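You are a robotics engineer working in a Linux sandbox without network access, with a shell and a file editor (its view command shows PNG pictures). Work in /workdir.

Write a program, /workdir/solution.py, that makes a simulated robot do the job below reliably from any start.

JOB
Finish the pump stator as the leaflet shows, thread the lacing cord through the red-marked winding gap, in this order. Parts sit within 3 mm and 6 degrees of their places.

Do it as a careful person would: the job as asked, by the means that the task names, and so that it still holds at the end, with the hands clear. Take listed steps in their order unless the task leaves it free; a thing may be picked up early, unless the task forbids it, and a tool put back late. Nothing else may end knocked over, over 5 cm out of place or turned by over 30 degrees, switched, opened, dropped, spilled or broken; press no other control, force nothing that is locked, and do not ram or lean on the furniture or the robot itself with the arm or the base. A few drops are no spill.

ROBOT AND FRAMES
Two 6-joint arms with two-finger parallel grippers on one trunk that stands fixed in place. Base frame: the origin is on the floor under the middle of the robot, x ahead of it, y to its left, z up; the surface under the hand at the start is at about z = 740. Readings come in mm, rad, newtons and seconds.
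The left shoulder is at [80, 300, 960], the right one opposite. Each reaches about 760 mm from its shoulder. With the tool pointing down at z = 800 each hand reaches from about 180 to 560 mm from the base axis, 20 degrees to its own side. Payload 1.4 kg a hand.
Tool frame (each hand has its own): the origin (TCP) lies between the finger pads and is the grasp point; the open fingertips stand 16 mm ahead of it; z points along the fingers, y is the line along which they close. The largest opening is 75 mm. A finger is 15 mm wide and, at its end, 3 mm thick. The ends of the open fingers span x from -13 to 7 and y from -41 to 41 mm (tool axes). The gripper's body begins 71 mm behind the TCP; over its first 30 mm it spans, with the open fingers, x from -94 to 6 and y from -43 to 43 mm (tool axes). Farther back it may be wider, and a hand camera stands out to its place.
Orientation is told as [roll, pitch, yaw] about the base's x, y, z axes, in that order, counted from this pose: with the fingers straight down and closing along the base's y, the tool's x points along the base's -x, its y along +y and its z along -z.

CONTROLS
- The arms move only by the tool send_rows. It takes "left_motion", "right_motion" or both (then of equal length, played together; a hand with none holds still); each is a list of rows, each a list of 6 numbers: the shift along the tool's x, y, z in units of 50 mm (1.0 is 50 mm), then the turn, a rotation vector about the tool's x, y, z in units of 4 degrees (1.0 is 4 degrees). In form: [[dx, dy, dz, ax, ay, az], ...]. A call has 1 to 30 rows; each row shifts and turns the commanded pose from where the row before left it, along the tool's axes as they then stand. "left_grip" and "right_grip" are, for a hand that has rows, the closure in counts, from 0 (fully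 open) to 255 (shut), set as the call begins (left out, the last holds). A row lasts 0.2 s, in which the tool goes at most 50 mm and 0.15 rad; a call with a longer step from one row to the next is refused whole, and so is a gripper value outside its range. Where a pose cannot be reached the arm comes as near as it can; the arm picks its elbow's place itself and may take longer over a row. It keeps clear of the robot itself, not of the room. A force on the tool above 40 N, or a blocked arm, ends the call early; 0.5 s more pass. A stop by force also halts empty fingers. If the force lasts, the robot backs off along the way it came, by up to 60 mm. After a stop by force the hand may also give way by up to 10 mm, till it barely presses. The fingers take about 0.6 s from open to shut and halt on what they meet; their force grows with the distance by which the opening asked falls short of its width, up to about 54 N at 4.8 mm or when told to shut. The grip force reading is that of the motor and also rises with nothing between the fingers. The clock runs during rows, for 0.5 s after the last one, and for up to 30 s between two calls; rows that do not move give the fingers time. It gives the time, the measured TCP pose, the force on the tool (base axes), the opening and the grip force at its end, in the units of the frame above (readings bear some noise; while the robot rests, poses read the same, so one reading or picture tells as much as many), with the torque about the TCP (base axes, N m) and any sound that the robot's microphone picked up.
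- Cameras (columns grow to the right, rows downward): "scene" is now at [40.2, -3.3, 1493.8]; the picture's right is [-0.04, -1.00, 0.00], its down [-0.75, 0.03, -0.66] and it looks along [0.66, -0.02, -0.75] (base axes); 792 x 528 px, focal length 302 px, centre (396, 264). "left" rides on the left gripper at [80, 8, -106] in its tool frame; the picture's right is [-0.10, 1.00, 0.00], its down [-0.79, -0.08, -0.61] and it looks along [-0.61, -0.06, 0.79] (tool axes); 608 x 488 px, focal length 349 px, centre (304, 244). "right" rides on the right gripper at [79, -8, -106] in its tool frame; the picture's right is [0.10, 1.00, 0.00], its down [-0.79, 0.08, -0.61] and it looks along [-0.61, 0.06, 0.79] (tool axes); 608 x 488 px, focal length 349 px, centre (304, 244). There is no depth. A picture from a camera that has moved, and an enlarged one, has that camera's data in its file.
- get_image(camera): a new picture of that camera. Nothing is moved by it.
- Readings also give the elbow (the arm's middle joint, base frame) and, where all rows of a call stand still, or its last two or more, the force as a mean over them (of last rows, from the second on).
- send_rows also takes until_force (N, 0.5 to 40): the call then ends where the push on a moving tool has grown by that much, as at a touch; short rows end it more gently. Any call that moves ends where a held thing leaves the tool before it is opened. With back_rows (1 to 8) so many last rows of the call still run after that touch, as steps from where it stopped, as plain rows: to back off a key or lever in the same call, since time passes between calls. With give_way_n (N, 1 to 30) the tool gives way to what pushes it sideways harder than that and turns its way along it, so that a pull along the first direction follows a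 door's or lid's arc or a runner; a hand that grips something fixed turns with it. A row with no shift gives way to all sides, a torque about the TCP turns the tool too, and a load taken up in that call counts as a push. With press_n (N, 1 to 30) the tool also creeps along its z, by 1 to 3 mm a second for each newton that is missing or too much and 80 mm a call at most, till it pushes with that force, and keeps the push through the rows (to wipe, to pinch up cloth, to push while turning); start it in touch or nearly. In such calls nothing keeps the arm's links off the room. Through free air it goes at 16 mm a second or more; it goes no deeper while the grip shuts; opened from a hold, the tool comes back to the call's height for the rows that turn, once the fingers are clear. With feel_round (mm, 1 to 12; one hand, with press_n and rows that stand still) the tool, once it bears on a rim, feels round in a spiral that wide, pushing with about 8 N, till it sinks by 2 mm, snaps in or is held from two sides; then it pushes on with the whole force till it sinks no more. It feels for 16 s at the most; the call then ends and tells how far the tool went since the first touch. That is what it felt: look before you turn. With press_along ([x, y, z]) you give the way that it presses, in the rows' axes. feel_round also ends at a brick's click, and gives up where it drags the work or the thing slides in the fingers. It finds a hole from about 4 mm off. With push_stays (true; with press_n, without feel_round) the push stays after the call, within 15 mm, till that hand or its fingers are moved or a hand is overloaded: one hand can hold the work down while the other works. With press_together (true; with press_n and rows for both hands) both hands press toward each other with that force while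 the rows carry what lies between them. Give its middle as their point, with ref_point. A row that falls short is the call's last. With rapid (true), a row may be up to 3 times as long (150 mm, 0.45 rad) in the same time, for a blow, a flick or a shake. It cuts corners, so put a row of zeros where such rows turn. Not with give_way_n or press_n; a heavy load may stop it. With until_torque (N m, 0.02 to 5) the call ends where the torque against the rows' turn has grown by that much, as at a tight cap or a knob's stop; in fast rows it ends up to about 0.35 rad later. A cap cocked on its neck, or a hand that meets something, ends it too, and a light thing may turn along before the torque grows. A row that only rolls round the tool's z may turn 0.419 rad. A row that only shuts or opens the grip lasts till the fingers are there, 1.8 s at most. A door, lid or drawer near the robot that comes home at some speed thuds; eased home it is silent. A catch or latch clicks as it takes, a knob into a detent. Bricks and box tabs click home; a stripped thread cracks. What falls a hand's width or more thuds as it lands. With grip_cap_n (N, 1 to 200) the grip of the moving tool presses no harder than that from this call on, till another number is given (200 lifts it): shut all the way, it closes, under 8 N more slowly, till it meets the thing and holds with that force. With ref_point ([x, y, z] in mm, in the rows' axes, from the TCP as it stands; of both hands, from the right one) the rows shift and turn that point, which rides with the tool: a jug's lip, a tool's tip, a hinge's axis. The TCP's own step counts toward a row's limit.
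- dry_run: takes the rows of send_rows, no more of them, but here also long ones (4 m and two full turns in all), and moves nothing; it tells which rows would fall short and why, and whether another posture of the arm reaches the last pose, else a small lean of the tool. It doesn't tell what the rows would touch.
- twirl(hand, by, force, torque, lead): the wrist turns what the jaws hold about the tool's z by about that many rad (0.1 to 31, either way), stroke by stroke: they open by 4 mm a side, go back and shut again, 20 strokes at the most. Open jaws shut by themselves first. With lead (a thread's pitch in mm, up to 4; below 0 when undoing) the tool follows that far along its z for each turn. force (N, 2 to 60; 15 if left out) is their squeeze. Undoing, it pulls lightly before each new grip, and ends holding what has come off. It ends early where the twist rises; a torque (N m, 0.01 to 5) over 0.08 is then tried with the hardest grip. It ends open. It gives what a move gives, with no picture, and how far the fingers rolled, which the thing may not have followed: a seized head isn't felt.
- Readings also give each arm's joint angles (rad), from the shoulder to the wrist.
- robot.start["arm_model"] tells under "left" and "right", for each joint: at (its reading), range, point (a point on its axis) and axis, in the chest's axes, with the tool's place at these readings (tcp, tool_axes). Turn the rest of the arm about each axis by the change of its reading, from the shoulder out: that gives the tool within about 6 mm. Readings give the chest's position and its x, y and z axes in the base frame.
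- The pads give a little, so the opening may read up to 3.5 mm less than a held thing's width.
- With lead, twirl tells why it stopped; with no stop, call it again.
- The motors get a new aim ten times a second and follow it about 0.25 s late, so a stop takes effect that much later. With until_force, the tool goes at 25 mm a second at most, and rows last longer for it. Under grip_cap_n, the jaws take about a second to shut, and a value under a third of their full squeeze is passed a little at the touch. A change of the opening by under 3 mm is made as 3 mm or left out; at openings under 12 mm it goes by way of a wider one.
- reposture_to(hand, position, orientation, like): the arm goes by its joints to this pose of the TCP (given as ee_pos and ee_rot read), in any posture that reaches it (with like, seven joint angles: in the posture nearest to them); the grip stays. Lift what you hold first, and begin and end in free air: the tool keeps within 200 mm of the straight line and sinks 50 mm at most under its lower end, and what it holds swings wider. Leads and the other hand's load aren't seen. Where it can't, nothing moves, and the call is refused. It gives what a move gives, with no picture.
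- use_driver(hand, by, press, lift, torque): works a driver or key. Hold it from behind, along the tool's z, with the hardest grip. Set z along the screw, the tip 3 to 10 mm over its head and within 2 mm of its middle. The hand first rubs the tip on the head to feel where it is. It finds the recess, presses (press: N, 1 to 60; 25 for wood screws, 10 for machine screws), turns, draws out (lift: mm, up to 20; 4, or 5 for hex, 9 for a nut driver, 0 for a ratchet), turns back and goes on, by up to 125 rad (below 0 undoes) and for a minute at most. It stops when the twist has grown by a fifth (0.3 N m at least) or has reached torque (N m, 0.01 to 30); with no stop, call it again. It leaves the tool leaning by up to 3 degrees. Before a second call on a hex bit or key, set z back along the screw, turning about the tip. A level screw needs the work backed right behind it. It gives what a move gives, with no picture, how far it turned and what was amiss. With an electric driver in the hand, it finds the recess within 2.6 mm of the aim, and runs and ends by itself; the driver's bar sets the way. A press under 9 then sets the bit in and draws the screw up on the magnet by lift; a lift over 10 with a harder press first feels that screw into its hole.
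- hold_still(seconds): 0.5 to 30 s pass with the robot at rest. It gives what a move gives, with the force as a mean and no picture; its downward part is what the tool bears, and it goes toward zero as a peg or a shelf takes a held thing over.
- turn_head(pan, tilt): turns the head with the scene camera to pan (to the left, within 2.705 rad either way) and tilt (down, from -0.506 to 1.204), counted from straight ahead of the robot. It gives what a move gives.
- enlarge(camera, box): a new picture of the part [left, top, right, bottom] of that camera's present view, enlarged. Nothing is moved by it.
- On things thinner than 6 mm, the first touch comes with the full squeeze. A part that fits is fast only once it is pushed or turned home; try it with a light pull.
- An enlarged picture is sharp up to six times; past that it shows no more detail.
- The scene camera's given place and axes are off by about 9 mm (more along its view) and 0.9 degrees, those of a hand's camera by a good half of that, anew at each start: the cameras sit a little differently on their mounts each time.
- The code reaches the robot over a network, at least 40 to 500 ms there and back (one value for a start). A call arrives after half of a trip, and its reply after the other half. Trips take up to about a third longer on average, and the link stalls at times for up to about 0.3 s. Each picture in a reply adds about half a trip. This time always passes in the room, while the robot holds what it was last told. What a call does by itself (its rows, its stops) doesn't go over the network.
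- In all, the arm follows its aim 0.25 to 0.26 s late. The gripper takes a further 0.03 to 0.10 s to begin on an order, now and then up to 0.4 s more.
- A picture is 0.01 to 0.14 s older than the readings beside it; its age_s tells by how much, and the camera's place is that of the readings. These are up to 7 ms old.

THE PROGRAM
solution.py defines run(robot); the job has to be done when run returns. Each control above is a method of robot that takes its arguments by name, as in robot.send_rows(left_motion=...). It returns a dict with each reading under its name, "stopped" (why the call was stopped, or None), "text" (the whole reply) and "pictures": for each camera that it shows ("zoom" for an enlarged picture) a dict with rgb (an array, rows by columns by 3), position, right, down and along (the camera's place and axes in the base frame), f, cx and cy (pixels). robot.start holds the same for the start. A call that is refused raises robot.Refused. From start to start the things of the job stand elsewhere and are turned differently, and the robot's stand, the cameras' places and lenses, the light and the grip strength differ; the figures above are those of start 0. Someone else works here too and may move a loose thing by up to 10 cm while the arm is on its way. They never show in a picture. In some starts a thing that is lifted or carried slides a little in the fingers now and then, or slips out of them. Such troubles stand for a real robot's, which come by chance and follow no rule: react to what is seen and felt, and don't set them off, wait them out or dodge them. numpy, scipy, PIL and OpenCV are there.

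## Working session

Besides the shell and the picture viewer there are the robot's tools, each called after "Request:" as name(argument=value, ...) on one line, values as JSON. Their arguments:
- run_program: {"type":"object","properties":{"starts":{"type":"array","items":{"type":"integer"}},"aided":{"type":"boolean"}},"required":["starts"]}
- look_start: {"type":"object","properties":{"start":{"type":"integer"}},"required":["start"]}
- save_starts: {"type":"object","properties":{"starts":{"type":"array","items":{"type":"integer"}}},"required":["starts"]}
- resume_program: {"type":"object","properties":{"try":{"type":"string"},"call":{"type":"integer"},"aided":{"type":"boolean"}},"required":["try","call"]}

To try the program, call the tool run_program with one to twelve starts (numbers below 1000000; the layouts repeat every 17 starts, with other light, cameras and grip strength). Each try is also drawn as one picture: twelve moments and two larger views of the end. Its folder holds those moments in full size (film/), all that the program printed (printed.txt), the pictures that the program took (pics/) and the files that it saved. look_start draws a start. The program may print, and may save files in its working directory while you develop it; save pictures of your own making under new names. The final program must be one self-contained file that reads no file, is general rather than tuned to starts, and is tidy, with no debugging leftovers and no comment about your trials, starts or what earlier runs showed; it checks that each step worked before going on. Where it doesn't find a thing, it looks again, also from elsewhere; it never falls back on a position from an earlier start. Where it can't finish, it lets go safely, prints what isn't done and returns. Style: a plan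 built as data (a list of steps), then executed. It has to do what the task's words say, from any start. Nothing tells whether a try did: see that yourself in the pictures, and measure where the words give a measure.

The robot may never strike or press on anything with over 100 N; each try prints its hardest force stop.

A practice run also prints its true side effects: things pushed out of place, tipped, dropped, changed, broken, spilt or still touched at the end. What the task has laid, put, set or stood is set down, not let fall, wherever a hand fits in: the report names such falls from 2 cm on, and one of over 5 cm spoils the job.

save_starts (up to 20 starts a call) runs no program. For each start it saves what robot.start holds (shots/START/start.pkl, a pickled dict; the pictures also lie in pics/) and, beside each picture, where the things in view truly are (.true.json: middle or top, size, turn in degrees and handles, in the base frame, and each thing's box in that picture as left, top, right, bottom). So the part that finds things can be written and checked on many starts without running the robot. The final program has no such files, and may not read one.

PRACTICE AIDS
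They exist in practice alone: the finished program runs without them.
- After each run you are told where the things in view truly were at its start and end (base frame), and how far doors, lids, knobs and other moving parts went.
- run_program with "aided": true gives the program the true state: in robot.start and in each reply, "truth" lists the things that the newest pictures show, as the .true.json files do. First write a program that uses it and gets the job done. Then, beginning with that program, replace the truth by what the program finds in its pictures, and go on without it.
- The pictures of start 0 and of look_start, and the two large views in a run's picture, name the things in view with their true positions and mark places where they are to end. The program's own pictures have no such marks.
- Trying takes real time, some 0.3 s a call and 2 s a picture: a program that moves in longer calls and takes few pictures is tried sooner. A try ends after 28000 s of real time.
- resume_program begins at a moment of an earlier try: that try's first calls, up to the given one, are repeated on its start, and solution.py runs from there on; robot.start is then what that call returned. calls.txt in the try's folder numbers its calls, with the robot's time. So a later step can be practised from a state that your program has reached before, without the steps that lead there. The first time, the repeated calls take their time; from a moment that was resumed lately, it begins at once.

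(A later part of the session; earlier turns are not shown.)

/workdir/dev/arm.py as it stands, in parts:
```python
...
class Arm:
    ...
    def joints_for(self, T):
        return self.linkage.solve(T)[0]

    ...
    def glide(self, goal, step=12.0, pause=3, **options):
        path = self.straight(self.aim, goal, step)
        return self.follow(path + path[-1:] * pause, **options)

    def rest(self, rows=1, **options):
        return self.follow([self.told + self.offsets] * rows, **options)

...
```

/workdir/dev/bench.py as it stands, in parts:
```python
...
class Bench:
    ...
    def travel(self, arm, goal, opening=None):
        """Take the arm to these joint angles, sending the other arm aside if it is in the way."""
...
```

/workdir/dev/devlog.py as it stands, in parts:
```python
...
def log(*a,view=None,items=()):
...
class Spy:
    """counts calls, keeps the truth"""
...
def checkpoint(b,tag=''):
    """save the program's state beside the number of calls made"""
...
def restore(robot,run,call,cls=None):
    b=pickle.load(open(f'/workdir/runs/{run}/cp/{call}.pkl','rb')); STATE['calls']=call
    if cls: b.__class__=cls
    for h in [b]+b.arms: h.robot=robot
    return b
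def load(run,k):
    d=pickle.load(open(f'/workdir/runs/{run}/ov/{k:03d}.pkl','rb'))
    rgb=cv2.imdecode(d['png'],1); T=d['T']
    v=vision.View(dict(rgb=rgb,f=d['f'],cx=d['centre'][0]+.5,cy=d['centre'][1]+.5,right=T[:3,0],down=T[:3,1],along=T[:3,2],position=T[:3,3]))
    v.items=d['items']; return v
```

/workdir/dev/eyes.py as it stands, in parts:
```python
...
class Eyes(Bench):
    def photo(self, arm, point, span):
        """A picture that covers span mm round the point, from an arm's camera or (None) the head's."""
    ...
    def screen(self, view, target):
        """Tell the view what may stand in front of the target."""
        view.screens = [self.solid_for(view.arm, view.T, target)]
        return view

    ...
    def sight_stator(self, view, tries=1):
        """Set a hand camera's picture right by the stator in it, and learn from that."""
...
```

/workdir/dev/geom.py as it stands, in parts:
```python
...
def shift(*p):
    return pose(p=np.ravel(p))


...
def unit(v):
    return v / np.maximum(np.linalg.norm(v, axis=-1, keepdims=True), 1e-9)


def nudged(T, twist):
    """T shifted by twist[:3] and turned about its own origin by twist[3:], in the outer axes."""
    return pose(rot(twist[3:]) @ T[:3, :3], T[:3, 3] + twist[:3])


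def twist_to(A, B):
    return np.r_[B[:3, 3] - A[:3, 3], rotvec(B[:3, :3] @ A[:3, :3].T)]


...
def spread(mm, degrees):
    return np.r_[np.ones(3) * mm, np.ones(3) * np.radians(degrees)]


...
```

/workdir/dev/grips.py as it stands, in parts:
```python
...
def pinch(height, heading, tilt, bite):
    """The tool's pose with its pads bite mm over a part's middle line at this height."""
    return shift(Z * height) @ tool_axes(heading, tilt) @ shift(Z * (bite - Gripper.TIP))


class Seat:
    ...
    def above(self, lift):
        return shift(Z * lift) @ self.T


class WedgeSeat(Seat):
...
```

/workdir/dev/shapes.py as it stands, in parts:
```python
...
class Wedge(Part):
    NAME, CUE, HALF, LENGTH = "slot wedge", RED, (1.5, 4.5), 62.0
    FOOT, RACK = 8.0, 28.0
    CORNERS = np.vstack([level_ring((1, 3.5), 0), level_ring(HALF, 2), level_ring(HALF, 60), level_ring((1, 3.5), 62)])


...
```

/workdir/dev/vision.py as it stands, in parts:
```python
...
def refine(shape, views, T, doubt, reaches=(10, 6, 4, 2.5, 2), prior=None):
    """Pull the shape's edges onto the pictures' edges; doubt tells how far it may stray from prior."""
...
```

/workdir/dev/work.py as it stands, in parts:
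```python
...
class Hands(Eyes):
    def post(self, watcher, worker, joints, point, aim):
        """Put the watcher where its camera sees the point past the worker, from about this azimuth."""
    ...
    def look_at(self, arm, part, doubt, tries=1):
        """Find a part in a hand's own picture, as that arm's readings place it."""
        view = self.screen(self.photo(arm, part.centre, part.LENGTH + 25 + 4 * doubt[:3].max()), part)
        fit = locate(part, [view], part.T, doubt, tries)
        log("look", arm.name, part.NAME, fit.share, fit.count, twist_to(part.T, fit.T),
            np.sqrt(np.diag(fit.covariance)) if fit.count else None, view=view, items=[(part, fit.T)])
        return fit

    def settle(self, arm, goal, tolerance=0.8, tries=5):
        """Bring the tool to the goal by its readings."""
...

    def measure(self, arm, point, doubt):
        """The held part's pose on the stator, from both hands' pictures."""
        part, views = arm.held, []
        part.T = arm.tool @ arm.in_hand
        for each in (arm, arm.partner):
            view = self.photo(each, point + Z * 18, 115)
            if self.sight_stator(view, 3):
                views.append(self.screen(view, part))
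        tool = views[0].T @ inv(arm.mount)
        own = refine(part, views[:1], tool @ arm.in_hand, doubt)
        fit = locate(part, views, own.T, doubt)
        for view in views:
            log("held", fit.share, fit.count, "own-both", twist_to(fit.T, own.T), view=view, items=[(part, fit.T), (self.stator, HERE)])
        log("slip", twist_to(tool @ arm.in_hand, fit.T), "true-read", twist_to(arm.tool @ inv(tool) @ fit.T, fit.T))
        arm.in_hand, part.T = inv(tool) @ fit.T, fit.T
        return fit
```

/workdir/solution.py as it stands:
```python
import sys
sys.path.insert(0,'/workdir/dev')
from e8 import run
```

View /tmp/s.png

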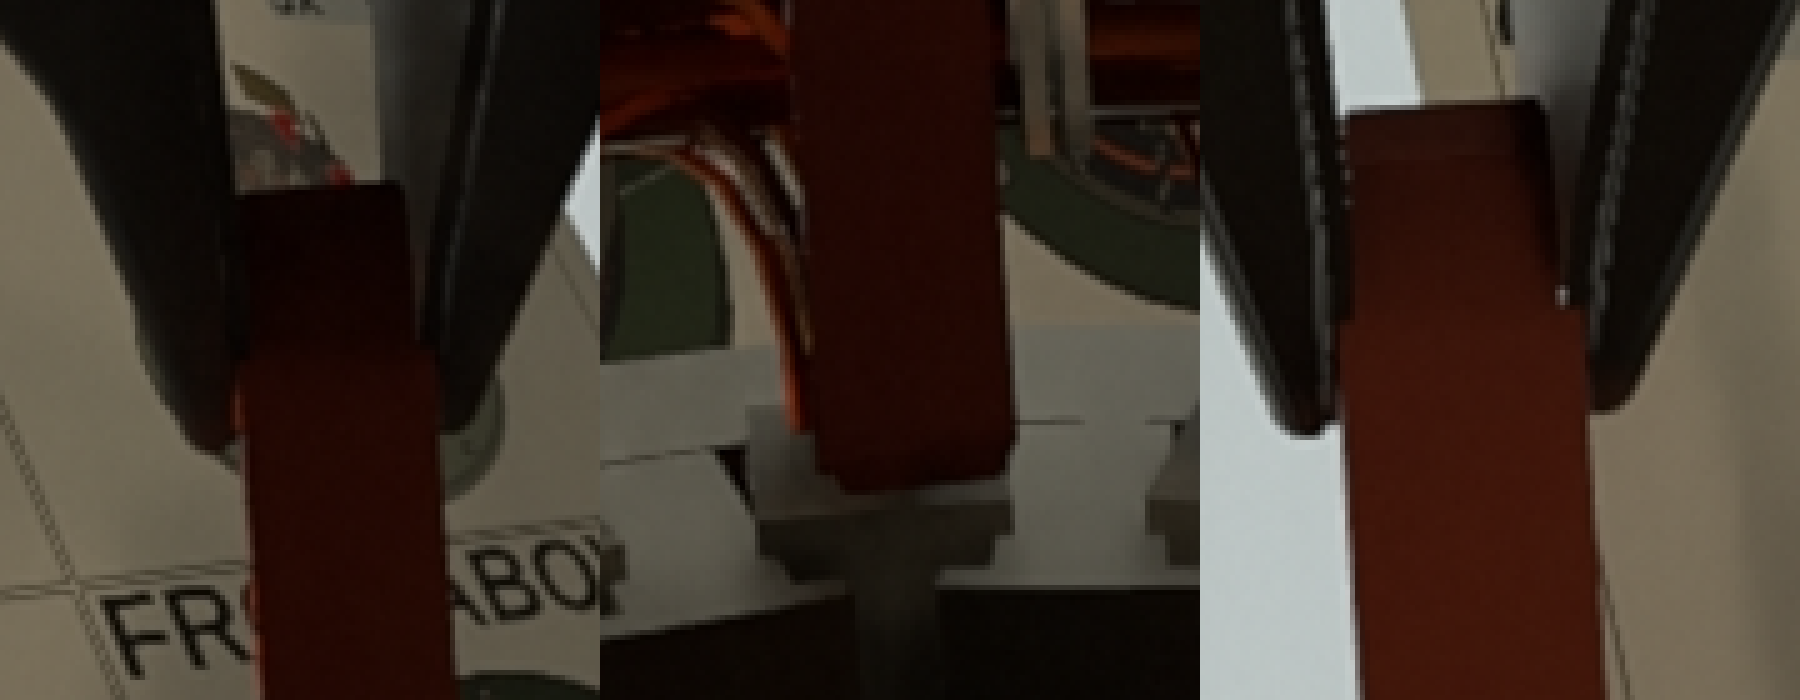

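```bash
cd /workdir
python3 - <<'E'
p='/workdir/dev/work.py'; s=open(p).read()
a=s.index('    def measure(')
s=s[:a]+'''    def measure(self, arm, point, doubt):
        """The held part's pose on the stator, from both hands' pictures."""
        part, views = arm.held, []
        for each in (arm, arm.partner):
            part.T = arm.tool @ arm.in_hand
            view = self.photo(each, point + Z * 22, 105)
            if self.sight_stator(view, 3):
                views.append(self.screen(view, part))
        tool = views[0].T @ inv(arm.mount)
        own = refine(part, views[:1], tool @ arm.in_hand, doubt)
        sight = unit(part.centre - views[0].T[:3, 3])
        fit = max((refine(part, views, shift(sight * depth) @ own.T, doubt, (5, 3, 2), own.T) for depth in (0, -1.5, 1.5, -3, 3)),
                  key=lambda fit: fit.count)
        for view in views:
            log("held", refine(part, [view], fit.T, spread(.01, .01), (2,)).share, view=view, items=[(part, fit.T), (self.stator, HERE)])
        log("  own-both", twist_to(fit.T, own.T), "slip", twist_to(tool @ arm.in_hand, fit.T), "true-read", twist_to(arm.tool @ inv(tool) @ fit.T, fit.T)[:3])
        arm.in_hand, part.T = inv(tool) @ fit.T, fit.T
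        return fit

    def lower(self, arm, goal, force, step=3.0):
        """Lead the held part down to the goal by the readings, till it is there or pushes with this force."""
        part = arm.held
        felt = inv(arm.tool) @ part.T
        for _ in range(16):
            miss = twist_to(part.T, goal)
            log("  lower", miss[:3] @ goal[:3, :3], "lag", twist_to(arm.aim, arm.tool)[:3], arm.force)
            if miss[2] > -0.7 or arm.force[2] > force:
                break
            change = np.r_[0.6 * miss[:2], max(miss[2] - 0.5, -step), 0.4 * miss[3:]]
            arm.glide(nudged(part.T, change) @ inv(part.T) @ arm.aim, pause=2)
            part.T = arm.tool @ felt
E
sed -i 's/"slot wedge", RED,/"slot wedge", (1.0, -1.4, 0),/' dev/shapes.py
cat > dev/e9.py <<'E'
import devlog
from e8 import *
def run(robot):
  robot=devlog.Spy(robot); b=RES(robot); arm,other=b.arms
  for ang in (-33.75,-56.25,-11.25):
    seat=WedgeSeat(ang); H=pinch(59,0,55,5); R=seat.T[:3,:3]
    part=min([p for p in b.parts if isinstance(p,Wedge) and p.T[1,3]>100],key=lambda p:p.T[1,3])
    b.travel(arm,arm.joints_for(shift(Z*12)@part.T@H@shift(-Z*30)),22)
    b.post(other,arm,arm.joints_for(seat.above(56)@H),seat.above(51)[:3,3],0)
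    part.T=b.look_at(arm,part,spread(8,2),8).T
    b.settle(arm,part.T@H@shift(-Z*10),2)
    part.T=b.look_at(arm,part,spread(3,1.5)).T
    b.settle(arm,part.T@H,1.2)
    arm.rest(5,opening=0); log('closed',arm.opening)
    arm.held,arm.in_hand=part,inv(arm.tool)@part.T
    arm.glide(shift(Z*34)@arm.aim,6)
    part.T=arm.tool@arm.in_hand
    part.T=b.look_at(arm,part,spread(3,2)).T; arm.in_hand=inv(arm.tool)@part.T
    log('in hand vs plan',twist_to(HERE,H@arm.in_hand))
    b.travel(arm,arm.joints_for(shift(-8*seat.T[:3,0])@seat.above(95)@inv(arm.in_hand)))
    arm.glide(shift(-2*seat.T[:3,0])@seat.above(60)@inv(arm.in_hand),6)
    point=seat.above(51)[:3,3]
    checkpoint(b,'hover')
    for k in range(8):
        b.measure(arm,point,spread(1.5,2)); at=twist_to(seat.above(51),part.T); at[:3]=at[:3]@R; at[3:]=at[3:]@R; log('AT',at)
        if at[2]<-2.5: break
        if at[2]>5.5: b.lower(arm,seat.above(54),4)
        elif arm.force[2]<3: b.lower(arm,seat.above(45),3)
        else:
            arm.glide(shift(-1.5*R@(at[:3]*(1,1,0)))@arm.aim); log('slid',arm.force)
    else: return
    checkpoint(b,'entered')
    b.lower(arm,seat.above(27),8,5)
    b.measure(arm,point,spread(1.5,2)); log('AT',twist_to(seat.above(51),part.T))
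    arm.rest(4,opening=16); arm.held=None; log('released',twist_to(arm.aim,arm.tool),arm.force)
    v=b.photo(other,point,100); log('after',view=v)
    arm.glide(shift(Z*25)@arm.aim@shift(-Z*20))
    v=b.photo(arm,point,100); log('after',view=v)
    part.T=seat.T; b.stator.wedged.add(ang); b.parts.remove(part)
    checkpoint(b,'released')
RES=lambda robot: devlog.restore(robot,'012_start0',29)
E
sed -i 's/e8/e9/' solution.py
```

```text
  File "<stdin>", line 3
    s=s[:a]+'''    def measure(self, arm, point, doubt):
            ^
SyntaxError: unterminated triple-quoted string literal (detected at line 33)
```

Request:
resume_program(try="012_start0", call=29)

```text
start 0: the program crashed; ended at 117 s after 13 calls; force stops 0; side effects: ws wedge5 is still touched; picture: runs/014_start0/film.png
truly, at the start (base frame, mm): slot wedge middle [546.0, 365.0, 779.0], turned -90.0 degrees; slot wedge middle [546.0, 329.0, 779.0], turned -90.0 degrees; slot wedge middle [546.0, 293.0, 779.0], turned -90.0 degrees; slot wedge middle [546.0, 257.0, 779.0], turned -90.0 degrees; slot wedge middle [546.0, 221.0, 779.0], turned -90.0 degrees; slot wedge middle [546.0, 185.0, 779.0], turned -90.0 degrees; phase separator middle [525.0, -200.0, 766.0], turned -90.0 degrees; phase separator middle [525.0, -248.0, 766.0], turned -90.0 degrees; phase separator middle [525.0, -296.0, 766.0], turned -90.0 degrees; blue lead sleeve middle [525.0, -345.0, 782.0], turned -90.0 degrees; lacing cord middle [500.0, -54.0, 772.0]; red-marked winding gap top [554.0, 4.0, 843.0], turned -45.0 degrees; lacing bodkin middle [517.0, -105.0, 755.0], turned -91.0 degrees; yellow patch lead middle [500.0, 549.0, 743.0]; blue patch lead middle [600.0, 549.0, 743.0]; blue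 plug middle [626.0, 660.0, 746.0], turned 0.0 degrees
truly, at the end (base frame, mm): slot wedge middle [546.0, 365.0, 779.0], turned -90.0 degrees; slot wedge middle [546.0, 329.0, 779.0], turned -90.0 degrees; slot wedge middle [546.0, 293.0, 779.0], turned -90.0 degrees; slot wedge middle [546.0, 257.0, 779.0], turned -90.0 degrees; slot wedge middle [546.0, 221.0, 779.0], turned -90.0 degrees; slot wedge middle [630.0, 23.0, 878.0], turned -122.0 degrees; phase separator middle [525.0, -200.0, 766.0], turned -90.0 degrees; phase separator middle [525.0, -248.0, 766.0], turned -90.0 degrees; phase separator middle [525.0, -296.0, 766.0], turned -90.0 degrees; red lead sleeve middle [525.0, -382.0, 782.0], turned -90.0 degrees; yellow lead sleeve middle [525.0, -419.0, 782.0], turned -90.0 degrees; blue lead sleeve middle [525.0, -345.0, 782.0], turned -90.0 degrees; lacing cord middle [500.0, -54.0, 772.0]; red-marked winding gap top [554.0, 4.0, 843.0], turned -45.0 degrees; lacing bodkin middle [517.0, -105.0, 755.0], turned -91.0 degrees; pump stator leaflet middle [893.0, -47.0, 873.0], turned -84.0 degrees
Traceback (most recent call last):
  File "/workdir/dev/e9.py", line 27, in run
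    if at[2]>5.5: b.lower(arm,seat.above(54),4)
                  ^^^^^^^
AttributeError: 'Hands' object has no attribute 'lower'
```

```bash
cd /workdir; for r in runs/014_*; do cat $r/log.txt | grep -v 'settle\|stator' | cut -c6-190; tail -5 $r/printed.txt; done
```

```text
 c0 t0 wall clock 1798946200.97 
 c30 t95 post 0.70 [-150.38 -125.06  197.56] 
 c32 t100 look left slot wedge 1.00 71 [-0.4   2.46 -2.27  0.54 -0.08  0.  ] [2.78 0.29 0.53 0.32 1.93 1.95] [ov1]
 c34 t102 look left slot wedge 1.00 71 [-0.29 -0.52  0.67 -0.15 -0.17  0.04] [1.77 0.25 0.15 0.29 1.41 1.44] [ov2]
 c36 t106 closed 7.80 
 c38 t108 look left slot wedge 1.00 97 [ 0.68 -0.08  0.94  0.63 -0.13 -0.48] [0.53 0.11 0.18 0.25 1.73 1.61] [ov3]
 c38 t108 in hand vs plan [-1.7   0.54 -0.74  0.66  0.51 -0.52] 
 c40 t116 CHECKPOINT 40 hover 
 c42 t116 held 0.66 114 own-both [ 0.53 -0.41 -0.25 -0.33 -0.41 -0.08] [ov6]
 c42 t116 held 0.66 114 own-both [ 0.53 -0.41 -0.25 -0.33 -0.41 -0.08] [ov7]
 c42 t116 slip [-0.68  0.38  0.32  0.24  0.46  0.03] true-read [ 0.91  0.28 -0.07  0.02  0.07  0.12] 
 c42 t116 AT [-1.87  1.36 12.48  0.02  0.25  0.13] 
  File "/workdir/dev/e9.py", line 27, in run
    if at[2]>5.5: b.lower(arm,seat.above(54),4)
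                  ^^^^^^^
AttributeError: 'Hands' object has no attribute 'lower'
```

```bash
cd /workdir; python3 - <<'E'
s=open('/workdir/dev/work.py').read(); open('/workdir/dev/work.py','w').write(s[:s.index('    def measure(')])
E
cat >> dev/work.py <<'E'
    def measure(self, arm, point, doubt):
        """The held part's pose on the stator, from both hands' pictures."""
        part, views = arm.held, []
        for each in (arm, arm.partner):
            part.T = arm.tool @ arm.in_hand
            view = self.photo(each, point + Z * 22, 105)
            if self.sight_stator(view, 3):
                views.append(self.screen(view, part))
        tool = views[0].T @ inv(arm.mount)
        own = refine(part, views[:1], tool @ arm.in_hand, doubt)
        sight = unit(part.centre - views[0].T[:3, 3])
        fit = max((refine(part, views, shift(sight * depth) @ own.T, doubt, (5, 3, 2), own.T) for depth in (0, -1.5, 1.5, -3, 3)),
                  key=lambda fit: fit.count)
        for view in views:
            log("held", refine(part, [view], fit.T, spread(.01, .01), (2,)).share, view=view, items=[(part, fit.T), (self.stator, HERE)])
        log("  own-both", twist_to(fit.T, own.T), "slip", twist_to(tool @ arm.in_hand, fit.T), "true-read", twist_to(arm.tool @ inv(tool) @ fit.T, fit.T)[:3])
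        arm.in_hand, part.T = inv(tool) @ fit.T, fit.T
        return fit

    def lower(self, arm, goal, force, step=3.0):
        """Lead the held part down to the goal by the readings, till it is there or pushes with this force."""
        part = arm.held
        felt = inv(arm.tool) @ part.T
        for _ in range(16):
            miss = twist_to(part.T, goal)
            log("  lower", miss[:3] @ goal[:3, :3], "lag", twist_to(arm.aim, arm.tool)[:3], arm.force)
            if miss[2] > -0.7 or arm.force[2] > force:
                break
            change = np.r_[0.6 * miss[:2], max(miss[2] - 0.5, -step), 0.4 * miss[3:]]
            arm.glide(nudged(part.T, change) @ inv(part.T) @ arm.aim, pause=2)
            part.T = arm.tool @ felt
E
dev/py -c "import e9" && echo ok
```

```text
ok
```

```bash
cd /workdir; cat solution.py; ls dev runs; wc -l dev/*.py
```

```text
import sys
sys.path.insert(0,'/workdir/dev')
from e9 import run
dev:
__pycache__
arm.py
ba.py
bench.py
body.py
calfit.py
calmodel.py
dbg.py
devlog.py
e1.py
e2.py
e3.py
e4.py
e5.py
e6.py
e7.py
e8.py
e9.py
eyes.py
feas.py
feas2.py
fing.py
geom.py
grips.py
kin.py
off.py
ov.py
py
reach.py
resid.py
shapes.py
sheet.py
vision.py
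work.py
xl.py

runs:
002_start0
003_start7
004_start7
005_start7
006_start0
007_start16
008_start0
008_start19
008_start24
009_start0
009_start19
010_start0
010_start19
011_start0
012_start0
012_start19
013_start0
014_start0
   182 dev/arm.py
    41 dev/ba.py
   101 dev/bench.py
   113 dev/body.py
    19 dev/calfit.py
    43 dev/calmodel.py
    14 dev/dbg.py
    66 dev/devlog.py
    19 dev/e1.py
    23 dev/e2.py
    23 dev/e3.py
    26 dev/e4.py
    35 dev/e5.py
    37 dev/e6.py
    29 dev/e7.py
    57 dev/e8.py
    41 dev/e9.py
   165 dev/eyes.py
    35 dev/feas.py
    26 dev/feas2.py
    28 dev/fing.py
    91 dev/geom.py
    38 dev/grips.py
    40 dev/kin.py
    31 dev/off.py
     4 dev/ov.py
    37 dev/reach.py
    29 dev/resid.py
   222 dev/shapes.py
    17 dev/sheet.py
   271 dev/vision.py
    74 dev/work.py
    56 dev/xl.py
  2033 total
```

```bash
cd /workdir/dev; cat work.py e9.py e8.py devlog.py off.py
```

```text
from grips import *

# ---------------------------------------------------------------- handling parts


class Hands(Eyes):
    def post(self, watcher, worker, joints, point, aim):
        """Put the watcher where its camera sees the point past the worker, from about this azimuth."""
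        def solid(points):
            return self.stator.solid(points) | (worker.distance(points, joints, 15) < 4)

        def merit(eye):
            across = np.cross(unit((eye - point) * (1, 1, 0)), unit((own - point) * (1, 1, 0)))[2]
            return abs(across) - 2 * hidden(marks, eye, solid).mean() - np.linalg.norm(eye - point) / 1000

        own = (worker.linkage.tool(joints) @ worker.mount)[:3, 3]
        marks = point + np.array([(x, y, z) for x in (-3, 0) for y in (-4, 4) for z in (3, 15, 30)])
        for eye in sorted(self.eyes_round(point, (35, 62), (230, 450), 600), key=merit, reverse=True):
            for posture in self.viewpoints(watcher, point, eye, 16, ((-0.55, 0.55), (-0.5, -0.2))):
                if self.elbow_room(watcher, posture, joints) > 30 and self.clearance(watcher, posture) > 25:
                    log("post", merit(eye), eye - point)
                    self.travel(watcher, posture)
                    return True
        return False

    def look_at(self, arm, part, doubt, tries=1):
        """Find a part in a hand's own picture, as that arm's readings place it."""
        view = self.screen(self.photo(arm, part.centre, part.LENGTH + 25 + 4 * doubt[:3].max()), part)
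        fit = locate(part, [view], part.T, doubt, tries)
        log("look", arm.name, part.NAME, fit.share, fit.count, twist_to(part.T, fit.T),
            np.sqrt(np.diag(fit.covariance)) if fit.count else None, view=view, items=[(part, fit.T)])
        return fit

    def settle(self, arm, goal, tolerance=0.8, tries=5):
        """Bring the tool to the goal by its readings."""
        arm.glide(goal)
        for _ in range(tries):
            miss = twist_to(arm.tool, goal)
            log("settle", miss)
            if np.linalg.norm(miss[:3] * (1, 1, 0.6)) < tolerance:
                break
            arm.glide(nudged(arm.aim, miss * (0.8, 0.8, 0.8, 0, 0, 0)))

    def measure(self, arm, point, doubt):
        """The held part's pose on the stator, from both hands' pictures."""
        part, views = arm.held, []
        for each in (arm, arm.partner):
            part.T = arm.tool @ arm.in_hand
            view = self.photo(each, point + Z * 22, 105)
            if self.sight_stator(view, 3):
                views.append(self.screen(view, part))
        tool = views[0].T @ inv(arm.mount)
        own = refine(part, views[:1], tool @ arm.in_hand, doubt)
        sight = unit(part.centre - views[0].T[:3, 3])
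        fit = max((refine(part, views, shift(sight * depth) @ own.T, doubt, (5, 3, 2), own.T) for depth in (0, -1.5, 1.5, -3, 3)),
                  key=lambda fit: fit.count)
        for view in views:
            log("held", refine(part, [view], fit.T, spread(.01, .01), (2,)).share, view=view, items=[(part, fit.T), (self.stator, HERE)])
        log("  own-both", twist_to(fit.T, own.T), "slip", twist_to(tool @ arm.in_hand, fit.T), "true-read", twist_to(arm.tool @ inv(tool) @ fit.T, fit.T)[:3])
        arm.in_hand, part.T = inv(tool) @ fit.T, fit.T
        return fit

    def lower(self, arm, goal, force, step=3.0):
        """Lead the held part down to the goal by the readings, till it is there or pushes with this force."""
        part = arm.held
        felt = inv(arm.tool) @ part.T
        for _ in range(16):
            miss = twist_to(part.T, goal)
            log("  lower", miss[:3] @ goal[:3, :3], "lag", twist_to(arm.aim, arm.tool)[:3], arm.force)
            if miss[2] > -0.7 or arm.force[2] > force:
                break
            change = np.r_[0.6 * miss[:2], max(miss[2] - 0.5, -step), 0.4 * miss[3:]]
            arm.glide(nudged(part.T, change) @ inv(part.T) @ arm.aim, pause=2)
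            part.T = arm.tool @ felt
import devlog
from e8 import *
def run(robot):
  robot=devlog.Spy(robot); b=RES(robot); arm,other=b.arms
  for ang in (-33.75,-56.25,-11.25):
    seat=WedgeSeat(ang); H=pinch(59,0,55,5); R=seat.T[:3,:3]
    part=min([p for p in b.parts if isinstance(p,Wedge) and p.T[1,3]>100],key=lambda p:p.T[1,3])
    b.travel(arm,arm.joints_for(shift(Z*12)@part.T@H@shift(-Z*30)),22)
    b.post(other,arm,arm.joints_for(seat.above(56)@H),seat.above(51)[:3,3],0)
    part.T=b.look_at(arm,part,spread(8,2),8).T
    b.settle(arm,part.T@H@shift(-Z*10),2)
    part.T=b.look_at(arm,part,spread(3,1.5)).T
    b.settle(arm,part.T@H,1.2)
    arm.rest(5,opening=0); log('closed',arm.opening)
    arm.held,arm.in_hand=part,inv(arm.tool)@part.T
    arm.glide(shift(Z*34)@arm.aim,6)
    part.T=arm.tool@arm.in_hand
    part.T=b.look_at(arm,part,spread(3,2)).T; arm.in_hand=inv(arm.tool)@part.T
    log('in hand vs plan',twist_to(HERE,H@arm.in_hand))
    b.travel(arm,arm.joints_for(shift(-8*seat.T[:3,0])@seat.above(95)@inv(arm.in_hand)))
    arm.glide(shift(-2*seat.T[:3,0])@seat.above(60)@inv(arm.in_hand),6)
    point=seat.above(51)[:3,3]
    checkpoint(b,'hover')
    for k in range(8):
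        b.measure(arm,point,spread(1.5,2)); at=twist_to(seat.above(51),part.T); at[:3]=at[:3]@R; at[3:]=at[3:]@R; log('AT',at)
        if at[2]<-2.5: break
        if at[2]>5.5: b.lower(arm,seat.above(54),4)
        elif arm.force[2]<3: b.lower(arm,seat.above(45),3)
        else:
            arm.glide(shift(-1.5*R@(at[:3]*(1,1,0)))@arm.aim); log('slid',arm.force)
    else: return
    checkpoint(b,'entered')
    b.lower(arm,seat.above(27),8,5)
    b.measure(arm,point,spread(1.5,2)); log('AT',twist_to(seat.above(51),part.T))
    arm.rest(4,opening=16); arm.held=None; log('released',twist_to(arm.aim,arm.tool),arm.force)
    v=b.photo(other,point,100); log('after',view=v)
    arm.glide(shift(Z*25)@arm.aim@shift(-Z*20))
    v=b.photo(arm,point,100); log('after',view=v)
    part.T=seat.T; b.stator.wedged.add(ang); b.parts.remove(part)
    checkpoint(b,'released')
RES=lambda robot: devlog.restore(robot,'012_start0',29)
import devlog
from work import *
def setup(robot,cls):
    b=cls(robot)
    for arm in b.arms:
        ok=b.find_mount(arm)
        arm.follow(arm.swing(arm.told,b.parked(arm)))
        if not ok: b.find_mount(arm)
    assert b.find_stator()
    b.survey({BlueSleeve:1,YellowSleeve:1,RedSleeve:1,Separator:3,Wedge:6})
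    for arm in b.arms[::-1]:
        b.calibrate(arm); log('offsets',list(np.degrees(arm.offsets).round(2)),arm.linkage.root[:3,3])
        if arm.name=='right': b.travel(arm,b.parked(arm))
    checkpoint(b,'setup')
    return b
def run(robot):
    robot=devlog.Spy(robot); b=devlog.restore(robot,'012_start0',29); arm,other=b.arms
    seat=WedgeSeat(-33.75); H=pinch(59,0,55,5)
    part=min([p for p in b.parts if isinstance(p,Wedge)],key=lambda p:p.T[1,3])
    b.post(other,arm,arm.joints_for(seat.above(56)@H),seat.above(51)[:3,3],0)
    b.travel(arm,arm.joints_for(shift(Z*12)@part.T@H@shift(-Z*30)),22)
    part.T=b.look_at(arm,part,spread(6,2),8).T
    b.settle(arm,part.T@H@shift(-Z*10),1.5)
    part.T=b.look_at(arm,part,spread(2,1.5)).T
    b.settle(arm,part.T@H)
    part.T=b.look_at(arm,part,spread(1.5,1.5)).T
    log('miss',twist_to(arm.tool,part.T@H))
    arm.rest(5,opening=0); log('closed',arm.opening,twist_to(arm.aim,arm.tool),arm.force)
    part.T=b.look_at(arm,part,spread(1.5,1.5)).T
    arm.held,arm.in_hand=part,inv(arm.tool)@part.T
    for k in range(4):
        arm.glide(shift(Z*8)@arm.aim,4); log('lift',arm.opening,twist_to(arm.aim,arm.tool),arm.force)
    part.T=arm.tool@arm.in_hand
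    part.T=b.look_at(arm,part,spread(1.5,2)).T; arm.in_hand=inv(arm.tool)@part.T
    log('in hand vs plan',twist_to(HERE,H@arm.in_hand))
    checkpoint(b,'lifted')
    b.travel(arm,arm.joints_for(shift(-8*seat.T[:3,0])@seat.above(95)@inv(arm.in_hand)))
    arm.glide(shift(-2*seat.T[:3,0])@seat.above(60)@inv(arm.in_hand),6)
    point=seat.above(51)[:3,3]
    for lift in (57,55,55):
        b.measure(arm,point,spread(1.5,2)); miss=twist_to(part.T,seat.above(lift)); log('MISS',miss,part.T[2,3])
        arm.glide(seat.above(lift)@inv(part.T)@arm.aim,3)
    checkpoint(b,'hover')
    b.measure(arm,point,spread(1.5,2)); log('MISS',twist_to(part.T,seat.above(55)))
    for k in range(3):
        arm.glide(shift(-Z*3)@arm.aim,2); log('down',twist_to(arm.aim,arm.tool),arm.force)
    b.measure(arm,point,spread(1.5,2)); log('AT',twist_to(seat.above(51),part.T))
    checkpoint(b,'tried')
    if part.T[2,3]<-1.5:
        for k in range(5):
            arm.glide(shift(-Z*4)@arm.aim,2); lag=twist_to(arm.aim,arm.tool); log('down',lag,arm.force)
            if lag[2]>7: break
        b.measure(arm,point,spread(1.5,2)); log('AT',twist_to(seat.above(51),part.T))
        arm.rest(4,opening=15); arm.held=None
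        arm.glide(shift(Z*10)@arm.aim@shift(-Z*20))
        v=b.photo(other,point,100); log('after',view=v)
        checkpoint(b,'released')
"""development logging: log() prints to log.txt and keeps overlays"""
import builtins,time,os,pickle,cv2,numpy as np
import vision
np.set_printoptions(precision=2,suppress=True,linewidth=200)
T0=time.time(); N=[0]; STATE={}
def fmt(a):
    if isinstance(a,(float,np.floating)): return f'{a:.2f}'
    if isinstance(a,np.ndarray) and a.shape==(6,) and STATE.get('deg',True): return str(np.r_[a[:3],np.degrees(a[3:])])
    return str(a).replace('np.float64','').replace('np.float32','').replace('array','')
def overlay(view,items):
    im=view.rgb.copy()
    for shape,T in items:
        e=vision.seen_edges(shape,T,view)
        if len(e)==0: continue
        e=vision.moved(T,e); px,n,_=vision.image_edges(view,e); off,st=vision.seek_edges(view,e,2.5)
        for p,o,s in zip(px,off,st):
            cv2.circle(im,(int(round(p[0])),int(round(p[1]))),1,(0,255,0) if s>0.2 and abs(o)<1.2 else (255,0,255),-1)
    return im[::-1,::-1] if view.size[0]<700 else im
def log(*a,view=None,items=()):
    tag=''
    if view is not None and not STATE.get('offline'):
        os.makedirs('ov',exist_ok=True); N[0]+=1; tag=f'[ov{N[0]}]'
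        cv2.imwrite(f'ov/{N[0]:03d}.jpg',overlay(view,items)[:,:,::-1])
        pickle.dump(dict(png=cv2.imencode('.png',view.rgb)[1],f=view.f,centre=view.centre,T=view.T,items=[(type(s).__name__,T) for s,T in items]),open(f'ov/{N[0]:03d}.pkl','wb'))
    line=f"{time.time()-T0:5.0f} c{STATE.get('calls',0)} t{STATE.get('time',0):.0f} "+' '.join(fmt(x) for x in a)+' '+tag
    if STATE.get('offline'): print(line)
    else:
        with open('log.txt','a') as f: f.write(line+'\n')
builtins.log=log
class Spy:
    """counts calls, keeps the truth"""
    def __init__(s,robot):
        s.r=robot; s.start=robot.start; s.Refused=robot.Refused; s.truth=robot.start.get('truth')
        log('wall clock',time.time())
    def __getattr__(s,name):
        def call(**k):
            r=getattr(s.r,name)(**k); STATE['calls']=STATE.get('calls',0)+1
            if 'time' in r: STATE['time']=r['time']
            if r.get('truth'): s.truth=r['truth']
            if r.get('stopped'): log('STOPPED',r['stopped'])
            snd=[l for l in r.get('text','').split('\n') if 'sound' in l or 'heard' in l or 'short' in l]
            if snd: log('TEXT',snd)
            return r
        return call
import copy
def checkpoint(b,tag=''):
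    """save the program's state beside the number of calls made"""
    if STATE.get('offline'): return
    holders=[b]+b.arms; robot=b.robot
    for h in holders: h.robot=None
    try:
        os.makedirs('cp',exist_ok=True); pickle.dump(b,open(f"cp/{STATE['calls']}.pkl",'wb'))
    finally:
        for h in holders: h.robot=robot
    log('CHECKPOINT',STATE['calls'],tag)
builtins.checkpoint=checkpoint
def restore(robot,run,call,cls=None):
    b=pickle.load(open(f'/workdir/runs/{run}/cp/{call}.pkl','rb')); STATE['calls']=call
    if cls: b.__class__=cls
    for h in [b]+b.arms: h.robot=robot
    return b
def load(run,k):
    d=pickle.load(open(f'/workdir/runs/{run}/ov/{k:03d}.pkl','rb'))
    rgb=cv2.imdecode(d['png'],1); T=d['T']
    v=vision.View(dict(rgb=rgb,f=d['f'],cx=d['centre'][0]+.5,cy=d['centre'][1]+.5,right=T[:3,0],down=T[:3,1],along=T[:3,2],position=T[:3,3]))
    v.items=d['items']; return v
import devlog,pickle,time
devlog.STATE['offline']=True
from grips import *
class R: pass
def bench(S,cls=Eyes):
    r=R(); r.start=pickle.load(open('/workdir/shots/0/start.pkl','rb'))
    b=cls(r); b.calibration.move_base(shift(-S[0],-S[1],-835))
    for k in range(6): b.parts.append(Wedge(shift(-54,135+36*k,-87)))
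    for k in range(3): b.parts.append(Separator(shift(-75,-250-48*k,-83)))
    for k,c in enumerate((BlueSleeve,RedSleeve,YellowSleeve)): b.parts.append(c(shift(-75,-395-37*k,-75)))
    b.racks=[(np.r_[p.T[:2,3],BENCH+p.RACK/2],np.array([25,28,p.RACK/2])) for p in b.parts]
    for a in b.arms: a.read=b.parked(a).copy(); a.told=a.read.copy()
    return b
LAY=[(600,50),(550,50),(550,0),(600,0),(550,100),(500,150),(550,-50),(600,-50)]
if __name__=='__main__':
  for S in LAY:
    b=bench(S)
    for a in Stator.OPEN_SLOTS:
        seat=WedgeSeat(a); out=[]
        for arm in b.arms:
            ok=[]
            for h,t in zip(seat.holds(),range(35,72,3)):
                sp=min(arm.spare(seat.above(l)@h.T) for l in (62,20))
                if sp<6: continue
                low=62
                for l in range(60,0,-3):
                    if b.clearance(arm,arm.joints_for(seat.above(l)@h.T),12)<1: break
                    low=l
                ok.append(f'{t}:{sp:.0f}/{low}')
            out.append(arm.name[0]+' '+' '.join(ok[::2]))
        print(S,a,*out)
```

Request:
resume_program(try="012_start0", call=29)

```text
start 0: the program ran to its end; ended at 249 s after 105 calls; force stops 0; side effects: none; picture: runs/015_start0/film.png
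truly, at the start (base frame, mm): slot wedge middle [546.0, 365.0, 779.0], turned -90.0 degrees; slot wedge middle [546.0, 329.0, 779.0], turned -90.0 degrees; slot wedge middle [546.0, 293.0, 779.0], turned -90.0 degrees; slot wedge middle [546.0, 257.0, 779.0], turned -90.0 degrees; slot wedge middle [546.0, 221.0, 779.0], turned -90.0 degrees; slot wedge middle [546.0, 185.0, 779.0], turned -90.0 degrees; phase separator middle [525.0, -200.0, 766.0], turned -90.0 degrees; phase separator middle [525.0, -248.0, 766.0], turned -90.0 degrees; phase separator middle [525.0, -296.0, 766.0], turned -90.0 degrees; blue lead sleeve middle [525.0, -345.0, 782.0], turned -90.0 degrees; lacing cord middle [500.0, -54.0, 772.0]; red-marked winding gap top [554.0, 4.0, 843.0], turned -45.0 degrees; lacing bodkin middle [517.0, -105.0, 755.0], turned -91.0 degrees; yellow patch lead middle [500.0, 549.0, 743.0]; blue patch lead middle [600.0, 549.0, 743.0]; blue plug middle [626.0, 660.0, 746.0], turned 0.0 degrees
truly, at the end (base frame, mm): slot wedge middle [546.0, 365.0, 779.0], turned -90.0 degrees; slot wedge middle [546.0, 329.0, 779.0], turned -90.0 degrees; slot wedge middle [546.0, 293.0, 779.0], turned -90.0 degrees; slot wedge middle [639.0, 36.0, 813.0], turned -101.0 degrees; slot wedge middle [620.0, 8.0, 813.0], turned -146.0 degrees; slot wedge middle [632.0, 20.0, 813.0], turned -124.0 degrees; phase separator middle [525.0, -200.0, 766.0], turned -90.0 degrees; phase separator middle [525.0, -248.0, 766.0], turned -90.0 degrees; phase separator middle [525.0, -296.0, 766.0], turned -90.0 degrees; red lead sleeve middle [525.0, -382.0, 782.0], turned -90.0 degrees; yellow lead sleeve middle [525.0, -419.0, 782.0], turned -90.0 degrees; blue lead sleeve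 middle [525.0, -345.0, 782.0], turned -90.0 degrees; lacing cord middle [500.0, -54.0, 772.0]; red-marked winding gap top [554.0, 4.0, 843.0], turned -45.0 degrees; lacing bodkin middle [517.0, -105.0, 755.0], turned -91.0 degrees; pump stator leaflet middle [893.0, -47.0, 873.0], turned -84.0 degrees
```

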